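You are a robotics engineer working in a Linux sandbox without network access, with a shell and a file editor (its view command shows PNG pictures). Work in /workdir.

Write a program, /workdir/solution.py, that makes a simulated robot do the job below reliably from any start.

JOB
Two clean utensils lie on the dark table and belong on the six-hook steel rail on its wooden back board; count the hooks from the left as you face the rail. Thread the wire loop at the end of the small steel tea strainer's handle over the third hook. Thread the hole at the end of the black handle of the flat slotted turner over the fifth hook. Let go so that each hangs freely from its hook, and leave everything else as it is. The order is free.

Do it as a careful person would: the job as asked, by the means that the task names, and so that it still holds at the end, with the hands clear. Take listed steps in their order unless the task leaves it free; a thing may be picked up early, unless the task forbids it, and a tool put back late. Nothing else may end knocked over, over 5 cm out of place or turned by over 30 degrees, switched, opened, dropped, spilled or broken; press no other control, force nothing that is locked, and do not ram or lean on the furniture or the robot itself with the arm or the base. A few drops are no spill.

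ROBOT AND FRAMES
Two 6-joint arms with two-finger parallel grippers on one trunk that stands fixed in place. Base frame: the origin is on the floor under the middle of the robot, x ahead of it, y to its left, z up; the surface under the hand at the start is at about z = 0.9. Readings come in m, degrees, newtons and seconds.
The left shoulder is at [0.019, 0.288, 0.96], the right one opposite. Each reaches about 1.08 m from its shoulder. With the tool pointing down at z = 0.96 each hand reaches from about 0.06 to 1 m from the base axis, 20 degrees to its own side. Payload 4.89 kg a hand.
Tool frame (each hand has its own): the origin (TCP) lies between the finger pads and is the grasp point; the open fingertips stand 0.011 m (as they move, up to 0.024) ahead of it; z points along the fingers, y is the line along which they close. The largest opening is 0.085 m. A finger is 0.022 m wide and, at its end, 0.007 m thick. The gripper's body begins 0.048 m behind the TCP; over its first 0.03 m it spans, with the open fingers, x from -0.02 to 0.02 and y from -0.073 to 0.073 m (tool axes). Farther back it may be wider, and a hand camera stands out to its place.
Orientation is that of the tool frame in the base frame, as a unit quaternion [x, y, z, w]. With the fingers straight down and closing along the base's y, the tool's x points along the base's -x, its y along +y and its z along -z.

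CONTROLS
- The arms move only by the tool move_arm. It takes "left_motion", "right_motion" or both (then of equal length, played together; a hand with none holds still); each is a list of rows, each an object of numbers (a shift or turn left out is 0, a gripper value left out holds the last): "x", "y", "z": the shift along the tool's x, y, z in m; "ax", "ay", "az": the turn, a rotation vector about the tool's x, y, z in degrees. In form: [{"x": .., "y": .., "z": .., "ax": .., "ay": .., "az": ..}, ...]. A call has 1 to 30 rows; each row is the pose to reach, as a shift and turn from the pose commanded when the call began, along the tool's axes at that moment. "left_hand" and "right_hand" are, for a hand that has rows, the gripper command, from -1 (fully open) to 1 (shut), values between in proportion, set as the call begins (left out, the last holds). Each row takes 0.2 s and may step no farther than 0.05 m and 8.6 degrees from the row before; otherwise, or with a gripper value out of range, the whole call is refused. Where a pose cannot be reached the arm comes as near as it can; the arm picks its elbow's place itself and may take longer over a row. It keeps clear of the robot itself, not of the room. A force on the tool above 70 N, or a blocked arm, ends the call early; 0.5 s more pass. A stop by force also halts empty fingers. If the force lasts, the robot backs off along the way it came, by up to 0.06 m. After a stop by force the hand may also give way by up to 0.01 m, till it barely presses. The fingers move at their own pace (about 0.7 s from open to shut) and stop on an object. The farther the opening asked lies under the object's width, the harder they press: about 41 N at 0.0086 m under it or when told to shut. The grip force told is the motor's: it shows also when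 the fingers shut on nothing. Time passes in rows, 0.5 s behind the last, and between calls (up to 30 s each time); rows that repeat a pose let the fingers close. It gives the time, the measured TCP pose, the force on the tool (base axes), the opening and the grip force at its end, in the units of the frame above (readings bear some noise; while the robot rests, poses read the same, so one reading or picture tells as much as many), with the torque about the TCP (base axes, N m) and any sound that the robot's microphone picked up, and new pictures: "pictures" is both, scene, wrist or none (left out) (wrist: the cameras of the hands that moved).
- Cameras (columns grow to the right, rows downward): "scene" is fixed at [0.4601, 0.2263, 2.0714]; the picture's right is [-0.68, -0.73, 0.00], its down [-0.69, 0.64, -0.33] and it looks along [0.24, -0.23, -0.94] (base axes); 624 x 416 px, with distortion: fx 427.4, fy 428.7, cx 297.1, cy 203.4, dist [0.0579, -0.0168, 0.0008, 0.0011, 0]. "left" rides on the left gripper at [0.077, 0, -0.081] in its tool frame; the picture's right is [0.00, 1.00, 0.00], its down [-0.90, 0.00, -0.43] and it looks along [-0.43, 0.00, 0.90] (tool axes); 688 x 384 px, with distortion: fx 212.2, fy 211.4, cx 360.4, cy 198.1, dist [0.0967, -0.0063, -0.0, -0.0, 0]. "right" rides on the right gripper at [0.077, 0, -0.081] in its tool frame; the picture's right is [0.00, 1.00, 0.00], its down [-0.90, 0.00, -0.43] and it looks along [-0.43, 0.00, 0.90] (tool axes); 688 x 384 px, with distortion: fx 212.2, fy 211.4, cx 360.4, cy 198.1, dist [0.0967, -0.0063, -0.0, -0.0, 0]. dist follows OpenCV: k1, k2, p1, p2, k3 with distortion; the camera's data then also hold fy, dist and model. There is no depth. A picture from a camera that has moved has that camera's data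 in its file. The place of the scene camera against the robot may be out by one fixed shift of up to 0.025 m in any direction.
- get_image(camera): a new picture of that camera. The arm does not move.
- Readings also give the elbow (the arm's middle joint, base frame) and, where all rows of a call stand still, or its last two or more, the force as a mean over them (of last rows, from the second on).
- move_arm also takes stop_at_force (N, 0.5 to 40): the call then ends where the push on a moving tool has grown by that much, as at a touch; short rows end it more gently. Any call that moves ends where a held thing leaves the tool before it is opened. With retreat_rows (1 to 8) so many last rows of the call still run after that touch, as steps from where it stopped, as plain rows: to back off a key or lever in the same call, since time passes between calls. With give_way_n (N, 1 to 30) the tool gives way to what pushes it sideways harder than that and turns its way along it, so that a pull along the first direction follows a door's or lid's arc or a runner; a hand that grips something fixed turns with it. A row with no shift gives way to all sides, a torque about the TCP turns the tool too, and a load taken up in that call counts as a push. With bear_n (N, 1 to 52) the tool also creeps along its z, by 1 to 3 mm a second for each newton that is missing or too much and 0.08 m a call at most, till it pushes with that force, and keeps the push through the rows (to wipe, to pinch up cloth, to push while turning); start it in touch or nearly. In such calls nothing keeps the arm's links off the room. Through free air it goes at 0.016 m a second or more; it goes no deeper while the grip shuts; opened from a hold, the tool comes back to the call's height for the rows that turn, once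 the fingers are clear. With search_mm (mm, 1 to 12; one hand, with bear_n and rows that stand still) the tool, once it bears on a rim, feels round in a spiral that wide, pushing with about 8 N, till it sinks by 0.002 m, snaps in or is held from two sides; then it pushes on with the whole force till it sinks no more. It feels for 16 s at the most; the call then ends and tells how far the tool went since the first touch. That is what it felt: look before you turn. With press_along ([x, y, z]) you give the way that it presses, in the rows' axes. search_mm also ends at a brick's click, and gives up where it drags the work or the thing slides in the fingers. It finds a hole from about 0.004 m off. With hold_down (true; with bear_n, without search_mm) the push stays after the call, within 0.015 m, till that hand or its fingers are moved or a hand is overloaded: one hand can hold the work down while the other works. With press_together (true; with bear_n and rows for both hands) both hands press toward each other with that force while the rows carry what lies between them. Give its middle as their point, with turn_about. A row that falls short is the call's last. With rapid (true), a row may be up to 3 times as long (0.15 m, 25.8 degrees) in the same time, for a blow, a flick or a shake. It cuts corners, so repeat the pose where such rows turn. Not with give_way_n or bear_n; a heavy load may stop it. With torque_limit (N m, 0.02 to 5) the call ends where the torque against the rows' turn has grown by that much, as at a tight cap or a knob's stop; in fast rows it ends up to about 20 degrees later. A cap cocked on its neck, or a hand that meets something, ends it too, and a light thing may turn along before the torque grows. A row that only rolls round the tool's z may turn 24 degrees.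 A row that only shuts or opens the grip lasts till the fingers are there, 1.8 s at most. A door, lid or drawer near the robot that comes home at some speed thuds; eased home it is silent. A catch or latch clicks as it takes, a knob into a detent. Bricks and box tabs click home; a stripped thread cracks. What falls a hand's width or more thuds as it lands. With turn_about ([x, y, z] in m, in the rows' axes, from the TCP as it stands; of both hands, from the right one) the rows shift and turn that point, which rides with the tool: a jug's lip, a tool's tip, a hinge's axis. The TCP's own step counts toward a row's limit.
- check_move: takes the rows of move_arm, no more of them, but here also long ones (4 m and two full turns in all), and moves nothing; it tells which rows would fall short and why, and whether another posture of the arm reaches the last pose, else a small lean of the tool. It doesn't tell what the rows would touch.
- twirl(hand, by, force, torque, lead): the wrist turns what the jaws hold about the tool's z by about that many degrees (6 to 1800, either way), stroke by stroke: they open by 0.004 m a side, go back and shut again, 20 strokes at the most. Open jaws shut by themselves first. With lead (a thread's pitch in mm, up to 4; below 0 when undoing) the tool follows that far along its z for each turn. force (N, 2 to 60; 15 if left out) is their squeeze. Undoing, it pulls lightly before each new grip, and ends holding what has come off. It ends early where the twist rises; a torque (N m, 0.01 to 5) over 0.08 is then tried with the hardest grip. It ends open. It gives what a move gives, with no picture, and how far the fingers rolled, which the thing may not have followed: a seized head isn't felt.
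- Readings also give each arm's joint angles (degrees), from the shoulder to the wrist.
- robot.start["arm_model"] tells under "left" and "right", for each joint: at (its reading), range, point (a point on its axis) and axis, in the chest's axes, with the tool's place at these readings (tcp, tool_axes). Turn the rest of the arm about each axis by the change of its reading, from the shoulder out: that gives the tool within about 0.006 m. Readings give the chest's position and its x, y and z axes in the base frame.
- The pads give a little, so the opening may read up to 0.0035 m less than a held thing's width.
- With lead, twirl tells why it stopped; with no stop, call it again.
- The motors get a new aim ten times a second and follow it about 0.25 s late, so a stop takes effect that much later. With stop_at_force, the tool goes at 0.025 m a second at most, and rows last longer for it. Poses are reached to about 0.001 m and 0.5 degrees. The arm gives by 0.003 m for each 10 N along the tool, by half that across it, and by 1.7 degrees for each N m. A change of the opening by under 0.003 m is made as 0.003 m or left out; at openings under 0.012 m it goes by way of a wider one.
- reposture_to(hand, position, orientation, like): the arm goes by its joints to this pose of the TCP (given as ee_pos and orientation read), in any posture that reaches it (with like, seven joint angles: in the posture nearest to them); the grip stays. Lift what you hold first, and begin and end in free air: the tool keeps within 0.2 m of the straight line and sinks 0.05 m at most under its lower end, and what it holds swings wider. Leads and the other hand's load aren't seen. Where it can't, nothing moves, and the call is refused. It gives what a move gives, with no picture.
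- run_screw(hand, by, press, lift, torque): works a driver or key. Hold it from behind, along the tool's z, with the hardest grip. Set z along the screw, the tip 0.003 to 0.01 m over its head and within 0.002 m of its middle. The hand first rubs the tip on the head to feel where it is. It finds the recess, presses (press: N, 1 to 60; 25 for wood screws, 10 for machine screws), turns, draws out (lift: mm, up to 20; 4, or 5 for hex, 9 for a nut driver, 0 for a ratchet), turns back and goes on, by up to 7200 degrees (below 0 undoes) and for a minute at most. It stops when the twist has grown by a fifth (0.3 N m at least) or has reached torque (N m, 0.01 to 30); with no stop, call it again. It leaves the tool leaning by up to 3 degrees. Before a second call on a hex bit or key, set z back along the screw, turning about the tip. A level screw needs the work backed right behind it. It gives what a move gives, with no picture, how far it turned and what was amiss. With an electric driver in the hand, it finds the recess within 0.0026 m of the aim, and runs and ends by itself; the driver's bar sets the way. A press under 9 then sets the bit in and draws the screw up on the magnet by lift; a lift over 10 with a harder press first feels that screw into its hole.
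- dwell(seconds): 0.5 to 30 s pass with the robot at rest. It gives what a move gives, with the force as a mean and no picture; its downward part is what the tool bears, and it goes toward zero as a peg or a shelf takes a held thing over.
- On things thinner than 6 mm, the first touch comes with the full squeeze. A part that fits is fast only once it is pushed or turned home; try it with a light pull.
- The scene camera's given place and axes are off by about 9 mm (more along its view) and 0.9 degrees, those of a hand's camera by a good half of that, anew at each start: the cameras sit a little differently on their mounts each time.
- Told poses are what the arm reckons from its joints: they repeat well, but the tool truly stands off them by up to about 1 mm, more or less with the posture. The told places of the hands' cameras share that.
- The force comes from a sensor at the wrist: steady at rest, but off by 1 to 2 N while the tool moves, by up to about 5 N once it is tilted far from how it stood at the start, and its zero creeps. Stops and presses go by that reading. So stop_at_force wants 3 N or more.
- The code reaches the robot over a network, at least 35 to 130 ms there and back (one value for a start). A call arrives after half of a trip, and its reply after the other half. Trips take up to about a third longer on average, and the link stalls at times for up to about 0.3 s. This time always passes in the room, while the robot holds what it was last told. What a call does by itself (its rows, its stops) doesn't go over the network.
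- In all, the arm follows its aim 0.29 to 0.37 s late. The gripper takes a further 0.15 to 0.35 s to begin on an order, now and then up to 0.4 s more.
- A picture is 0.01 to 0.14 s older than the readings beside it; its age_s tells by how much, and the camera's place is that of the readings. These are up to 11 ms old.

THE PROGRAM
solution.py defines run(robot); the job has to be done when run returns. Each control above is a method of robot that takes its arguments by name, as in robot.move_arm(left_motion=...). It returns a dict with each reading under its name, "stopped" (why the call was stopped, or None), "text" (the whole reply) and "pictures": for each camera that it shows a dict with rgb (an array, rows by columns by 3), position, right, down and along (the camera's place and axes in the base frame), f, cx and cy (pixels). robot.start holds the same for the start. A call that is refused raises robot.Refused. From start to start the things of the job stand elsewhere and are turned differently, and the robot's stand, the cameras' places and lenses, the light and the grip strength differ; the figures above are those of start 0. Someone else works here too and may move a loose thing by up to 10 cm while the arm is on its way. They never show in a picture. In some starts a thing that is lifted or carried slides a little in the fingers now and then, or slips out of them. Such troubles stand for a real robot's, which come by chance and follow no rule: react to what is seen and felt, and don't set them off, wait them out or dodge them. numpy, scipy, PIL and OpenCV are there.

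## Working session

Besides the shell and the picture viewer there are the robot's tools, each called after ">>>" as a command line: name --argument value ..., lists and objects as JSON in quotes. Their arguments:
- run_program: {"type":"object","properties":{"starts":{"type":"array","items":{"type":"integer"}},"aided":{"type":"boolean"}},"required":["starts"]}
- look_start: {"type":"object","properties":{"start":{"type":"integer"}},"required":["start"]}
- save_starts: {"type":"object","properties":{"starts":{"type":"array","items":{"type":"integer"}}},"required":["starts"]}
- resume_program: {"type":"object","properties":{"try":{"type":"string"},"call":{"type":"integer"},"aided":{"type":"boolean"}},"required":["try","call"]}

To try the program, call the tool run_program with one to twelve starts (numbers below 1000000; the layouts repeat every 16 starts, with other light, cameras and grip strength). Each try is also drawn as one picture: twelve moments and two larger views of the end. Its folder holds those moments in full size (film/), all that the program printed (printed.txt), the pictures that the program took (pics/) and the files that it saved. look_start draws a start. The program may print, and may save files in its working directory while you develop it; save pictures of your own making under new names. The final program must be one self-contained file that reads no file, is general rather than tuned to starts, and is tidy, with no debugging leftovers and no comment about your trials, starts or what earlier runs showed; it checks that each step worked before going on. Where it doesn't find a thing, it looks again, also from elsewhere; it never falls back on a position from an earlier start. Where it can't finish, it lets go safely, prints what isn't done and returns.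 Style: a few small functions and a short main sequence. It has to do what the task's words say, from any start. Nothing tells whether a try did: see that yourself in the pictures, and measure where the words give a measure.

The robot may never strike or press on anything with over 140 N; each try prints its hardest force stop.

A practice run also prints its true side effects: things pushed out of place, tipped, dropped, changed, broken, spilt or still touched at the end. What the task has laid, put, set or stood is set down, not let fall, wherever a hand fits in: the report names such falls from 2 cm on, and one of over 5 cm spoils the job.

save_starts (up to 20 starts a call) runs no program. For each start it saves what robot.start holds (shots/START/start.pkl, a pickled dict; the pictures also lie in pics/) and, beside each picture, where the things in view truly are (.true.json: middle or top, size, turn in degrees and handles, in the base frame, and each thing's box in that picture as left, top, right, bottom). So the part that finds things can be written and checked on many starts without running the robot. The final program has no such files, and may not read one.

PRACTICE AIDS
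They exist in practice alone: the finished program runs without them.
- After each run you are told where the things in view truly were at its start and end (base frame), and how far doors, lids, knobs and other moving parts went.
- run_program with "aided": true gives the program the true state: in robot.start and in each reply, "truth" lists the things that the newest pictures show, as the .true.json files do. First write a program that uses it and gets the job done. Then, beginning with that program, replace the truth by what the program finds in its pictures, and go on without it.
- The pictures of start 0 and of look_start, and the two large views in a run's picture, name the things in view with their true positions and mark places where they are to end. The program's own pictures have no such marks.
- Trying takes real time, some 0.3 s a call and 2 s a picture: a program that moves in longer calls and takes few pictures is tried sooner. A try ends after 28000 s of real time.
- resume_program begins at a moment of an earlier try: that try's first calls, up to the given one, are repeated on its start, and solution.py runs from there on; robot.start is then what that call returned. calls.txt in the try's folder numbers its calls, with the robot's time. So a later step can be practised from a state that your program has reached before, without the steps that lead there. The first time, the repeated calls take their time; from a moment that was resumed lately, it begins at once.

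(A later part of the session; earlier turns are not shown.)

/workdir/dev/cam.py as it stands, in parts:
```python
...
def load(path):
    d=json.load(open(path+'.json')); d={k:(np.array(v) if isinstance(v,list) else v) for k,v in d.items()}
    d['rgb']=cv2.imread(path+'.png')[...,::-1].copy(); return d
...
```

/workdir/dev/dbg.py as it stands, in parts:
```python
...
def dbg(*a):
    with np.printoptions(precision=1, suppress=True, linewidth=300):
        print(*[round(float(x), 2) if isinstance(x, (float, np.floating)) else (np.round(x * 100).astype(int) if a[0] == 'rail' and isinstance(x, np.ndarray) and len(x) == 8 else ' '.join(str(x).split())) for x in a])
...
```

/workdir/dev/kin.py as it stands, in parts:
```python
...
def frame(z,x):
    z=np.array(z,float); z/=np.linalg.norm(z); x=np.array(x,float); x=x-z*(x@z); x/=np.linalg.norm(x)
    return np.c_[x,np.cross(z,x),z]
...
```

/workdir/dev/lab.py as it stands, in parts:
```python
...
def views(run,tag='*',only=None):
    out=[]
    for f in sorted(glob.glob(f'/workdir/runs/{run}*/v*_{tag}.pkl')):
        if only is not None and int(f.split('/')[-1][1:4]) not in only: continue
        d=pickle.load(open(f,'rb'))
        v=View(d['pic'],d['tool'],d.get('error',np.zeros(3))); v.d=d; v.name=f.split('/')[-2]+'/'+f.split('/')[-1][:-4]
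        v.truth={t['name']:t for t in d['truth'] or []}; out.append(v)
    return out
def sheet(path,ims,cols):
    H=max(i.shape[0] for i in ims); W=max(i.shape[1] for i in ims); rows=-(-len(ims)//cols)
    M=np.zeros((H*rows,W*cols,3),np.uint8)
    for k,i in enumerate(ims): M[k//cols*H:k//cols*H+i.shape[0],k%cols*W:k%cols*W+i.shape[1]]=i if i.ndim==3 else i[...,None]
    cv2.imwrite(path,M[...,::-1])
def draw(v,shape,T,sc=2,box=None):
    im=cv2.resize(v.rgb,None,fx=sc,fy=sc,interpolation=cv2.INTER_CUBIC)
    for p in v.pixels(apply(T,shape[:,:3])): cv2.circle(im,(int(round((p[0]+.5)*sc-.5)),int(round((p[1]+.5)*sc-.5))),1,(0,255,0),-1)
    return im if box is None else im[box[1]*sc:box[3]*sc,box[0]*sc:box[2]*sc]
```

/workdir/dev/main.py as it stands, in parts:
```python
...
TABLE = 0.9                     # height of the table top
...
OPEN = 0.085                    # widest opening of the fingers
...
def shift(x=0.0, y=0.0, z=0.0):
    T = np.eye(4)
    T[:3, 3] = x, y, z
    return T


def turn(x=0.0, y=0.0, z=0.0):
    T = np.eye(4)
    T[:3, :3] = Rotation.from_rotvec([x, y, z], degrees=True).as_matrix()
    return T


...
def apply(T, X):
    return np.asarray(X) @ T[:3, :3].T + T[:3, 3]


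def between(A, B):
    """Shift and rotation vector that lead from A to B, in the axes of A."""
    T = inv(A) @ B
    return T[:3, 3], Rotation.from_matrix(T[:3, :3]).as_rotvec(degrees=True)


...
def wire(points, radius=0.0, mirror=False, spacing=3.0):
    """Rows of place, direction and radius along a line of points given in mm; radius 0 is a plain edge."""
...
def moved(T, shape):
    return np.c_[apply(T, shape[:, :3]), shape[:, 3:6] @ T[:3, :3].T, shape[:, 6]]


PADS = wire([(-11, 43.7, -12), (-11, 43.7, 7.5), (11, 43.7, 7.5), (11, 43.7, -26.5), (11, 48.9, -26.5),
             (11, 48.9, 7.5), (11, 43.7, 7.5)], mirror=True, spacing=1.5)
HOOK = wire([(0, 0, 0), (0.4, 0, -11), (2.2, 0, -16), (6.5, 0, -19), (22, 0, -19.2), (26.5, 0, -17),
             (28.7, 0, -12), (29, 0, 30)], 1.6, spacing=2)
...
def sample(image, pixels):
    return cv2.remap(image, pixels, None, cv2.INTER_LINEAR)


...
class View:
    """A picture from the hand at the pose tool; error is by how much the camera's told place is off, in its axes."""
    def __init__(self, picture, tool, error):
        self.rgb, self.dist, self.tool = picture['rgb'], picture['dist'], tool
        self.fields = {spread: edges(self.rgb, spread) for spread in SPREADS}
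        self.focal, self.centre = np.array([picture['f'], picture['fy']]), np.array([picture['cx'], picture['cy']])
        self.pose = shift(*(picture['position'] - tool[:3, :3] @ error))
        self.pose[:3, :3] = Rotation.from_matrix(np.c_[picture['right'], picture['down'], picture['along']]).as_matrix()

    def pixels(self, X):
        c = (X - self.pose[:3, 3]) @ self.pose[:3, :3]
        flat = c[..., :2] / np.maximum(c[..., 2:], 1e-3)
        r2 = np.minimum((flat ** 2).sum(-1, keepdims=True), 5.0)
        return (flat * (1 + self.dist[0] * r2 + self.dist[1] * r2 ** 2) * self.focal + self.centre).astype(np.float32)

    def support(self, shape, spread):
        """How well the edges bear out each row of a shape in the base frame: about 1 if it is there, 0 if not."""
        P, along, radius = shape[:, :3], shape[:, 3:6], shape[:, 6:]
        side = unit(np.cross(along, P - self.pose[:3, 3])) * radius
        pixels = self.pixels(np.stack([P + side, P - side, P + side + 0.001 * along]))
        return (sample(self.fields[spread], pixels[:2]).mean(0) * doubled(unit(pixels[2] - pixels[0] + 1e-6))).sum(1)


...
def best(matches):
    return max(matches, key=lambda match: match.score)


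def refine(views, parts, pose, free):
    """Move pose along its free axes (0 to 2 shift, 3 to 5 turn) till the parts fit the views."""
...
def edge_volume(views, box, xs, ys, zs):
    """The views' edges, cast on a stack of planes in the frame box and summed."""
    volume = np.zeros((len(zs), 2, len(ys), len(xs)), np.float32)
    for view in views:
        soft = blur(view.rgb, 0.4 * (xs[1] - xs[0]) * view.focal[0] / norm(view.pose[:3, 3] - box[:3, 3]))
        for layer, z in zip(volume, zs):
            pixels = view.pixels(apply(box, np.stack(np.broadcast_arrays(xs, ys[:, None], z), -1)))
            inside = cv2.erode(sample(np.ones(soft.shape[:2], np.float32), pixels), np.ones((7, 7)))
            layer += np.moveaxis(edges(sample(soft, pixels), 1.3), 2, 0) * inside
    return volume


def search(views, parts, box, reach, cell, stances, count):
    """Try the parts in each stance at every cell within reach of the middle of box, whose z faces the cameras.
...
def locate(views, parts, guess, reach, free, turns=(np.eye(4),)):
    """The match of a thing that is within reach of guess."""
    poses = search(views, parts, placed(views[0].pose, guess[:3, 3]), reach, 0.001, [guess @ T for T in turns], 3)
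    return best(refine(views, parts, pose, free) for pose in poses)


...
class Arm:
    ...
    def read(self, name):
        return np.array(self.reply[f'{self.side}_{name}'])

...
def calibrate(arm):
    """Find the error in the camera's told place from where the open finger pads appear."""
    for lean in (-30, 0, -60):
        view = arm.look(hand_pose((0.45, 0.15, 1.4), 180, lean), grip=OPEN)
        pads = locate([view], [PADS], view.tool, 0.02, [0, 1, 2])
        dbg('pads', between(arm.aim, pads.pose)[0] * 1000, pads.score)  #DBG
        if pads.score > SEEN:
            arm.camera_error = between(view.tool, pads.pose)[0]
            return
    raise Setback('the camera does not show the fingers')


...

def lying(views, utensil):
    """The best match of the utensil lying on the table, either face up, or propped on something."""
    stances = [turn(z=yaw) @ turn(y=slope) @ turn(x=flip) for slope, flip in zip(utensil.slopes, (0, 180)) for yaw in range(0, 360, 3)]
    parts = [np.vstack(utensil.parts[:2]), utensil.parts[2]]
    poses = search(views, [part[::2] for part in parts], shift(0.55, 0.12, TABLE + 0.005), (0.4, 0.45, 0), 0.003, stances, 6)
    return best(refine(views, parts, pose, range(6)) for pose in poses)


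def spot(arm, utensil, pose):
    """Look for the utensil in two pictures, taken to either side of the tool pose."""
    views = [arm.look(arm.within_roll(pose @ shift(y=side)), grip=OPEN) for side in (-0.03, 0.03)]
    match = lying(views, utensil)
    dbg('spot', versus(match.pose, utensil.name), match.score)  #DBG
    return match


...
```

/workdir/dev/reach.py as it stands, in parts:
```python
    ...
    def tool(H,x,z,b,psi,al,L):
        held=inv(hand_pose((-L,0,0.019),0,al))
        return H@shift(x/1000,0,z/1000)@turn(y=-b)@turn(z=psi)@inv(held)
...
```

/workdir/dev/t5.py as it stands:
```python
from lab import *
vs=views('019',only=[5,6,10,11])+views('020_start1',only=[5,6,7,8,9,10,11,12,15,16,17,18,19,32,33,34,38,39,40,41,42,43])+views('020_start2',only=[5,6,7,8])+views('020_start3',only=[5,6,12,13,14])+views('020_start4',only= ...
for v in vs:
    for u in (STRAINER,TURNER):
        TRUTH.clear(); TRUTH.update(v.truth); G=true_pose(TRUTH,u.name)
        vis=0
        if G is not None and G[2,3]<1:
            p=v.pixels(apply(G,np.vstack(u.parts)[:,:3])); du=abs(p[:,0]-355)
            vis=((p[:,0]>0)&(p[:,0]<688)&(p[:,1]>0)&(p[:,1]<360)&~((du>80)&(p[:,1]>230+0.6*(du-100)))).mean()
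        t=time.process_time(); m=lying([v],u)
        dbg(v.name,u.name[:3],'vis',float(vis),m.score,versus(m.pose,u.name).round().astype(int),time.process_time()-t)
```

View /workdir/view/a.png

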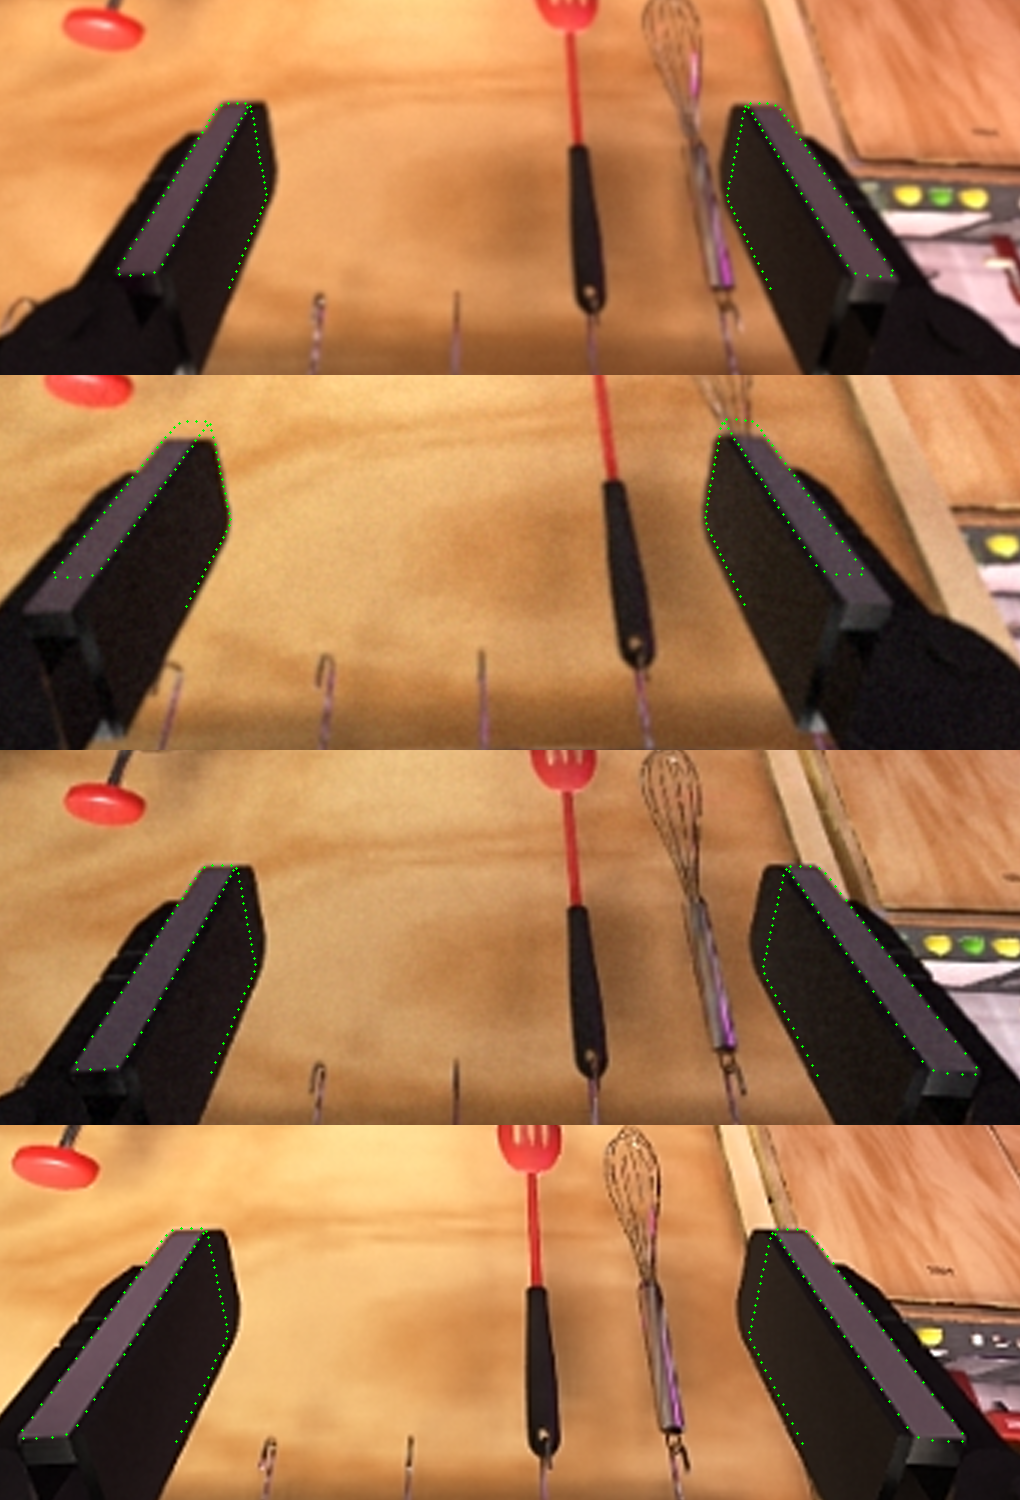

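```bash
cd /workdir/dev; cat > t6.py <<'EOF'
from lab import *
vs=views('019','calibrate')+views('020','calibrate')
def model(p):
    yi,zt,zc,yo,yg,zb,xc=p
    tip=wire([(11,yo,7.5),(11,yi,zc),(xc,yi,zt),(-xc,yi,zt),(-11,yi,zc)],mirror=True,spacing=1)
    side=np.r_[wire([(11,yg,7),(11,yg,zb),(11,yo,zb),(11,yo,7)],mirror=True,spacing=1.5),wire([(-11,yi,6),(-11,yi,-14)],mirror=True,spacing=1.5)]
    return [tip,side]
p=np.array([41.8,9.5,7.5,48.9,43.7,-26.5,5])
poses=[v.tool@shift(*np.array(e)/1000) for v,e in zip(vs,[(-6.6,2.2,3.4),(4.6,-3.5,-0.7),(-1.4,3.8,-6.2),(1.9,.5,-8.2),(1.3,-1.1,-6.6)])]
for it in range(3):
    p=minimize(lambda p:-np.mean([v.support(moved(T,q),0.6).mean() for v,T in zip(vs,poses) for q in model(p)]),p,method='Nelder-Mead',options=dict(initial_simplex=p+0.5*np.eye(8,7),xatol=.02,fatol=1e-4)).x
    ms=[locate([v],model(p),v.tool,0.02,[0,1,2]) for v in vs]; poses=[m.pose for m in ms]
    dbg('p',p,*[x for v,m in zip(vs,ms) for x in (between(v.tool,m.pose)[0]*1000,m.score)])
sheet('/workdir/view/a.png',[draw(v,np.vstack(model(p)),T,4,(200,215,310,325)) for v,T in zip(vs,poses)][:3],3)
for f in sorted(glob.glob('/workdir/shots/*/start.pkl')):
    d=pickle.load(open(f,'rb')); out=[]
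    for side in ('left','right'):
        T=shift(*d[side+'_ee_pos']); T[:3,:3]=Rotation.from_quat(d[side+'_orientation']).as_matrix()
        v=View(d['pictures'][side],T,np.zeros(3)); m=locate([v],model(p),T,0.02,[0,1,2]); o=locate([v],[PADS],T,0.02,[0,1,2])
        out+=[between(T,m.pose)[0]*1000,m.score,'old-new',between(m.pose,o.pose)[0]*1000,'|']
    dbg(f.split('/')[-2],*out)
EOF
python3 t6.py
```

```text
p [ 42.5 10.5 7.6 48.9 43.8 -26.5 8. ] [-6.5 2.3 3.2] 1.26 [ 4.8 -3.6 -1.1] 1.21 [-1.4 3.7 -6.1] 1.36 [ 1.7 0.5 -7.9] 1.38 [ 1.3 -1.3 -6.3] 1.33
p [ 42.5 10.6 7.5 48.9 43.8 -26.5 8. ] [-6.5 2.3 3.3] 1.26 [ 4.8 -3.6 -1. ] 1.22 [-1.4 3.6 -6.1] 1.37 [ 1.7 0.5 -7.9] 1.38 [ 1.3 -1.3 -6.3] 1.34
p [ 42.5 10.6 7.5 48.9 43.8 -26.5 8. ] [-6.5 2.3 3.3] 1.27 [ 4.7 -3.5 -1.1] 1.22 [-1.4 3.7 -6.1] 1.36 [ 1.7 0.5 -7.9] 1.38 [ 1.2 -1.3 -6.3] 1.34
0 [-6.5 2.1 2.9] 1.18 old-new [-0.1 -0.1 -0. ] | [ 1.6 -2.3 4. ] 1.13 old-new [-0. 0.1 -0.1] |
1 [ 4.9 -3.4 -0.7] 1.19 old-new [-0.1 0.1 5.4] | [ 3.9 -3.1 -6.3] 0.95 old-new [-0. 0.1 -0.1] |
10 [-5.7 -0.1 5.8] 1.2 old-new [-0. 0.2 -0.1] | [ 2.1 -7.6 -10.3] 1.03 old-new [-0. 0. 0.2] |
11 [-0.5 -1.1 0.1] 1.14 old-new [-0.2 0.1 5.3] | [ 5.5 -3.1 -2.3] 1.14 old-new [-0.1 -0. 5.4] |
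12 [ 2. -5.1 -1.6] 1.11 old-new [-0.1 0. 5.2] | [ 6.7 1. -6.9] 1.21 old-new [-0.1 0. 5.5] |
13 [ 2.6 -8.6 -7.4] 1.09 old-new [-0.2 0.1 4.7] | [ 2.4 -3.1 -7.6] 0.87 old-new [-0. 0.1 4.6] |
15 [-5.5 1.5 2.7] 1.17 old-new [ 0. -0. 5.7] | [-1.4 -6.2 -0.7] 1.06 old-new [-0.1 0. 5. ] |
2 [-1.7 3.7 -6.3] 1.2 old-new [0. 0.1 5.6] | [ 1.2 -5. -7.2] 1.1 old-new [-0.1 -0. -0. ] |
3 [ 1.6 0.3 -7.9] 1.3 old-new [ 0.1 -0. 5.6] | [ 3.4 3.5 -5.9] 1.0 old-new [-0.3 0. 5.2] |
4 [ 1.5 -1.6 -6.7] 1.14 old-new [-3.6 -2.6 5.4] | [ 4.9 -0.2 -0.9] 1.11 old-new [0.1 0.1 5.3] |
6 [-12.8 -1.2 8.8] 0.99 old-new [-0.1 0.1 -0. ] | [ 8.3 -3. -10.9] 1.12 old-new [ 0. -0. 5.4] |
7 [0.8 0.7 3.8] 0.93 old-new [-0. 0.3 -0.2] | [ 4.8 3.3 -2.5] 1.06 old-new [-0.1 0.1 0.1] |
8 [-2.3 2.9 -3.6] 1.17 old-new [-0. 0. 5.2] | [-2.3 2.3 -7.7] 1.16 old-new [-0.2 -0. 5.1] |
9 [-1.2 -4. 5.3] 1.18 old-new [ 0. -0.1 0. ] | [ 3.5 -4.6 10.6] 1.13 old-new [-0.1 -0. -0.1] |
```

```bash
cd /workdir/dev; python3 - <<'EOF'
s=open('main.py').read()
a=s.index("PADS = wire("); b=s.index("HOOK = wire(")
s=s[:a]+'''PADS = (wire([(11, 48.9, 7.5), (11, 42.5, 7.5), (8, 42.5, 10.6), (-8, 42.5, 10.6), (-11, 42.5, 7.5)], 0, True, 1),
        np.r_[wire([(11, 43.8, 7), (11, 43.8, -26.5), (11, 48.9, -26.5), (11, 48.9, 7)], 0, True, 1.5),
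              wire([(-11, 42.5, 6), (-11, 42.5, -14)], 0, True, 1.5)])
OPEN_HAND = wire([(12, 0, -41), (12, 31, -41), (12, 33, -36), (12, 29, -13), (12, 36, 12), (12, 54, 12), (12, 61, -25),
                  (12, 78, -26), (12, 105, -40), (12, 105, -65), (12, 0, -65)], mirror=True)
'''+s[b:]
s=s.replace("locate([view], [PADS], view.tool","locate([view], PADS, view.tool")
s=s.replace('''        self.fields = {spread''','''        self.shown = np.ones(self.rgb.shape[:2], np.float32)
        self.fields = {spread''')
s=s.replace('''    def support(self, shape, spread):''','''    def hide(self, outline):
        """Leave out what lies within an outline in the tool's frame."""
        cv2.fillPoly(self.shown, np.split(self.pixels(apply(self.tool, outline[:, :3])).astype(np.int32), 2), 0)
        for field in self.fields.values():
            field *= self.shown[..., None]
        return self

    def support(self, shape, spread):''')
s=s.replace("sample(np.ones(soft.shape[:2], np.float32), pixels)","sample(view.shown, pixels)")
a=s.index("def lying("); b=s.index("def spot(")
s=s[:a]+'''def lying(views, utensil):
    """The best match of the utensil lying on the table, either face up, or propped on something."""
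    parts, box, poses = [np.vstack(utensil.parts[:2]), utensil.parts[2]], shift(0.55, 0.12, TABLE + 0.005), []
    for slope, flip in zip(utensil.slopes, (0, 180)):
        stances = [turn(z=yaw) @ turn(y=slope) @ turn(x=flip) for yaw in range(0, 360, 3)]
        poses += search(views, [part[::2] for part in parts], box, (0.4, 0.45, 0), 0.003, stances, 4)
    return best(refine(views, parts, pose, range(6)) for pose in poses)


'''+s[b:]
s=s.replace("grip=OPEN) for side in (-0.03, 0.03)]","grip=OPEN).hide(OPEN_HAND) for side in (-0.03, 0.03)]")
open('main.py','w').write(s)
EOF
sed -i 's/m=lying(\[v\],u)/m=lying([v.hide(OPEN_HAND)],u)/' t5.py; python3 t5.py > /tmp/t5.txt; sort -k2,2 -k4,4n -k5,5n /tmp/t5.txt | sed 's/020_start//; s/019_start//; s/ vis//' | awk '{NF--; print}' | paste - - 
```

```text
1/v008_hover slo 0.0 0.34 [-113 225 -14 159 -63 12]	3/v006_hover slo 0.33 0.31 [-327 -337 -23 -2 -2 167]
1/v041_find slo 0.39 0.34 [-380 -538 -107 -152 82 -23]	1/v010_find slo 0.41 0.21 [-824 103 -49 68 -165 -14]
1/v006_find slo 0.41 0.23 [-816 102 -46 0 9 -129]	0/v006_hover slo 0.41 0.27 [ 19 -311 -2 3 0 -4]
1/v040_find slo 0.43 0.33 [-466 -410 -131 -131 64 -37]	1/v017_find slo 0.44 0.35 [-548 130 -38 -5 -7 44]
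1/v034_hover slo 0.46 0.15 [-111 34 -24 -177 4 -24]	1/v018_find slo 0.46 0.36 [-208 -388 -16 -62 166 -12]
1/v039_find slo 0.47 0.2 [ -91 -316 -27 23 -21 -148]	1/v033_find slo 0.47 0.21 [ 53 -206 15 156 45 27]
1/v032_find slo 0.5 0.16 [-512 133 -149 -20 -5 139]	1/v038_find slo 0.5 0.21 [-465 71 -131 -26 1 167]
4/v008_hover slo 0.5 0.3 [ -70 -309 -17 -149 -28 -4]	2/v006_hover slo 0.52 0.31 [ 314 -361 19 -6 2 -24]
0/v011_hover slo 0.67 0.45 [ 1 -1 3 179 -1 14]	1/v043_hover slo 0.68 0.34 [-111 195 -33 70 154 8]
3/v005_find slo 0.71 0.27 [-292 9 -19 -13 1 177]	3/v012_find slo 0.71 0.28 [ 0 6 -3 1 0 1]
2/v008_hover slo 0.73 0.68 [ 0 1 1 179 1 14]	4/v013_hover slo 0.73 0.68 [ 1 0 2 179 0 15]
3/v014_hover slo 0.73 0.79 [ 1 1 1 178 1 12]	4/v007_find slo 0.77 0.33 [ -90 -317 -9 -34 175 -1]
1/v005_find slo 0.77 0.52 [ -2 -4 -31 -1 8 -1]	1/v009_find slo 0.78 0.5 [ -1 -3 -24 176 -1 2]
1/v012_hover slo 0.81 0.53 [ -2 2 -12 179 1 6]	1/v016_find slo 0.82 0.62 [-6 -5 -6 3 5 -4]
0/v005_find slo 0.83 0.95 [-1 -4 2 5 -1 0]	0/v010_find slo 0.84 0.94 [-2 -5 4 4 -1 -1]
1/v019_find slo 0.99 1.1 [-3 1 8 0 -1 0]	1/v042_find slo 1.0 0.56 [ 7 6 -12 -178 7 -19]
1/v011_find slo 1.0 0.78 [-1 1 2 -2 1 0]	1/v015_find slo 1.0 0.82 [-3 2 5 -5 -1 0]
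1/v007_find slo 1.0 0.85 [-2 2 7 -5 -1 0]	2/v005_find slo 1.0 1.13 [ 2 0 5 2 -1 0]
2/v007_find slo 1.0 1.13 [ 2 0 5 1 -1 0]	4/v005_find slo 1.0 1.17 [-1 -2 6 4 -2 0]
3/v013_find slo 1.0 1.18 [-1 3 2 3 -1 1]	4/v012_find slo 1.0 1.18 [ 0 -1 6 5 -2 0]
4/v006_find slo 1.0 1.22 [ 1 1 4 177 0 10]	1/v040_find tea 0.0 0.26 [-504 -4 591 51 83 73]
0/v011_hover tea 0.0 0.29 [-451 -117 4 -39 73 -58]	1/v041_find tea 0.0 0.29 [-497 -295 474 -99 -57 85]
1/v043_hover tea 0.0 0.32 [-461 -183 8 -36 90 -49]	3/v014_hover tea 0.0 0.33 [-487 -19 241 -52 76 -75]
2/v008_hover tea 0.0 0.35 [-198 340 -61 10 -2 -39]	3/v013_find tea 0.0 0.37 [-474 -17 240 -54 81 -71]
4/v012_find tea 0.0 0.43 [-479 6 271 -80 68 -102]	1/v042_find tea 0.0 0.46 [-473 12 165 80 46 116]
1/v038_find tea 0.0 0.65 [-477 -346 327 -53 -87 -7]	3/v012_find tea 0.0 0.68 [-451 -383 155 -113 50 106]
0/v010_find tea 0.0 0.79 [-477 -428 102 27 82 -34]	4/v013_hover tea 0.0 0.86 [-462 -192 129 -114 32 79]
4/v006_find tea 0.0 0.92 [ 398 333 107 107 -120 -17]	1/v039_find tea 0.0 0.94 [-479 -363 285 -31 -99 -27]
1/v006_find tea 0.0 0.95 [ 261 -238 45 55 -26 -20]	1/v012_hover tea 0.25 0.3 [ 28 137 -4 -72 149 -10]
1/v005_find tea 0.51 0.39 [ 194 241 18 139 -111 -2]	4/v005_find tea 0.81 0.67 [ -1 3 6 176 7 17]
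1/v016_find tea 0.86 0.49 [ 16 118 8 3 4 35]	1/v019_find tea 0.97 0.39 [ 32 157 1 -22 5 54]
1/v011_find tea 1.0 0.46 [ 40 150 20 -3 2 44]	1/v015_find tea 1.0 0.47 [ 29 154 23 -2 3 45]
1/v032_find tea 1.0 0.73 [ 0 1 1 -4 -3 1]	1/v018_find tea 1.0 0.78 [-2 -1 4 1 2 0]
1/v009_find tea 1.0 0.8 [-3 1 6 0 0 1]	1/v017_find tea 1.0 0.86 [-501 -283 -135 50 -44 -73]
2/v005_find tea 1.0 0.86 [ 2 1 1 -4 -1 0]	2/v007_find tea 1.0 0.86 [ 3 0 -1 -5 -2 1]
1/v007_find tea 1.0 0.87 [ -3 -3 4 176 0 0]	3/v005_find tea 1.0 0.91 [ 0 -2 0 1 0 0]
1/v010_find tea 1.0 0.94 [-312 -249 -79 -100 72 -59]	1/v034_hover tea 1.0 0.94 [-3 2 4 3 0 0]
4/v008_hover tea 1.0 0.97 [-1 2 0 2 0 0]	0/v005_find tea 1.0 0.98 [ -1 -2 2 -178 0 1]
1/v008_hover tea 1.0 0.98 [-3 2 3 1 1 0]	1/v033_find tea 1.0 0.98 [-3 -1 4 2 1 1]
3/v006_hover tea 1.0 1.0 [-2 0 -2 -1 1 0]	0/v006_hover tea 1.0 1.03 [0 0 0 0 1 0]
2/v006_hover tea 1.0 1.04 [ -2 1 -1 -178 0 2]	4/v007_find tea 1.0 1.04 [1 1 1 2 1 0]
```

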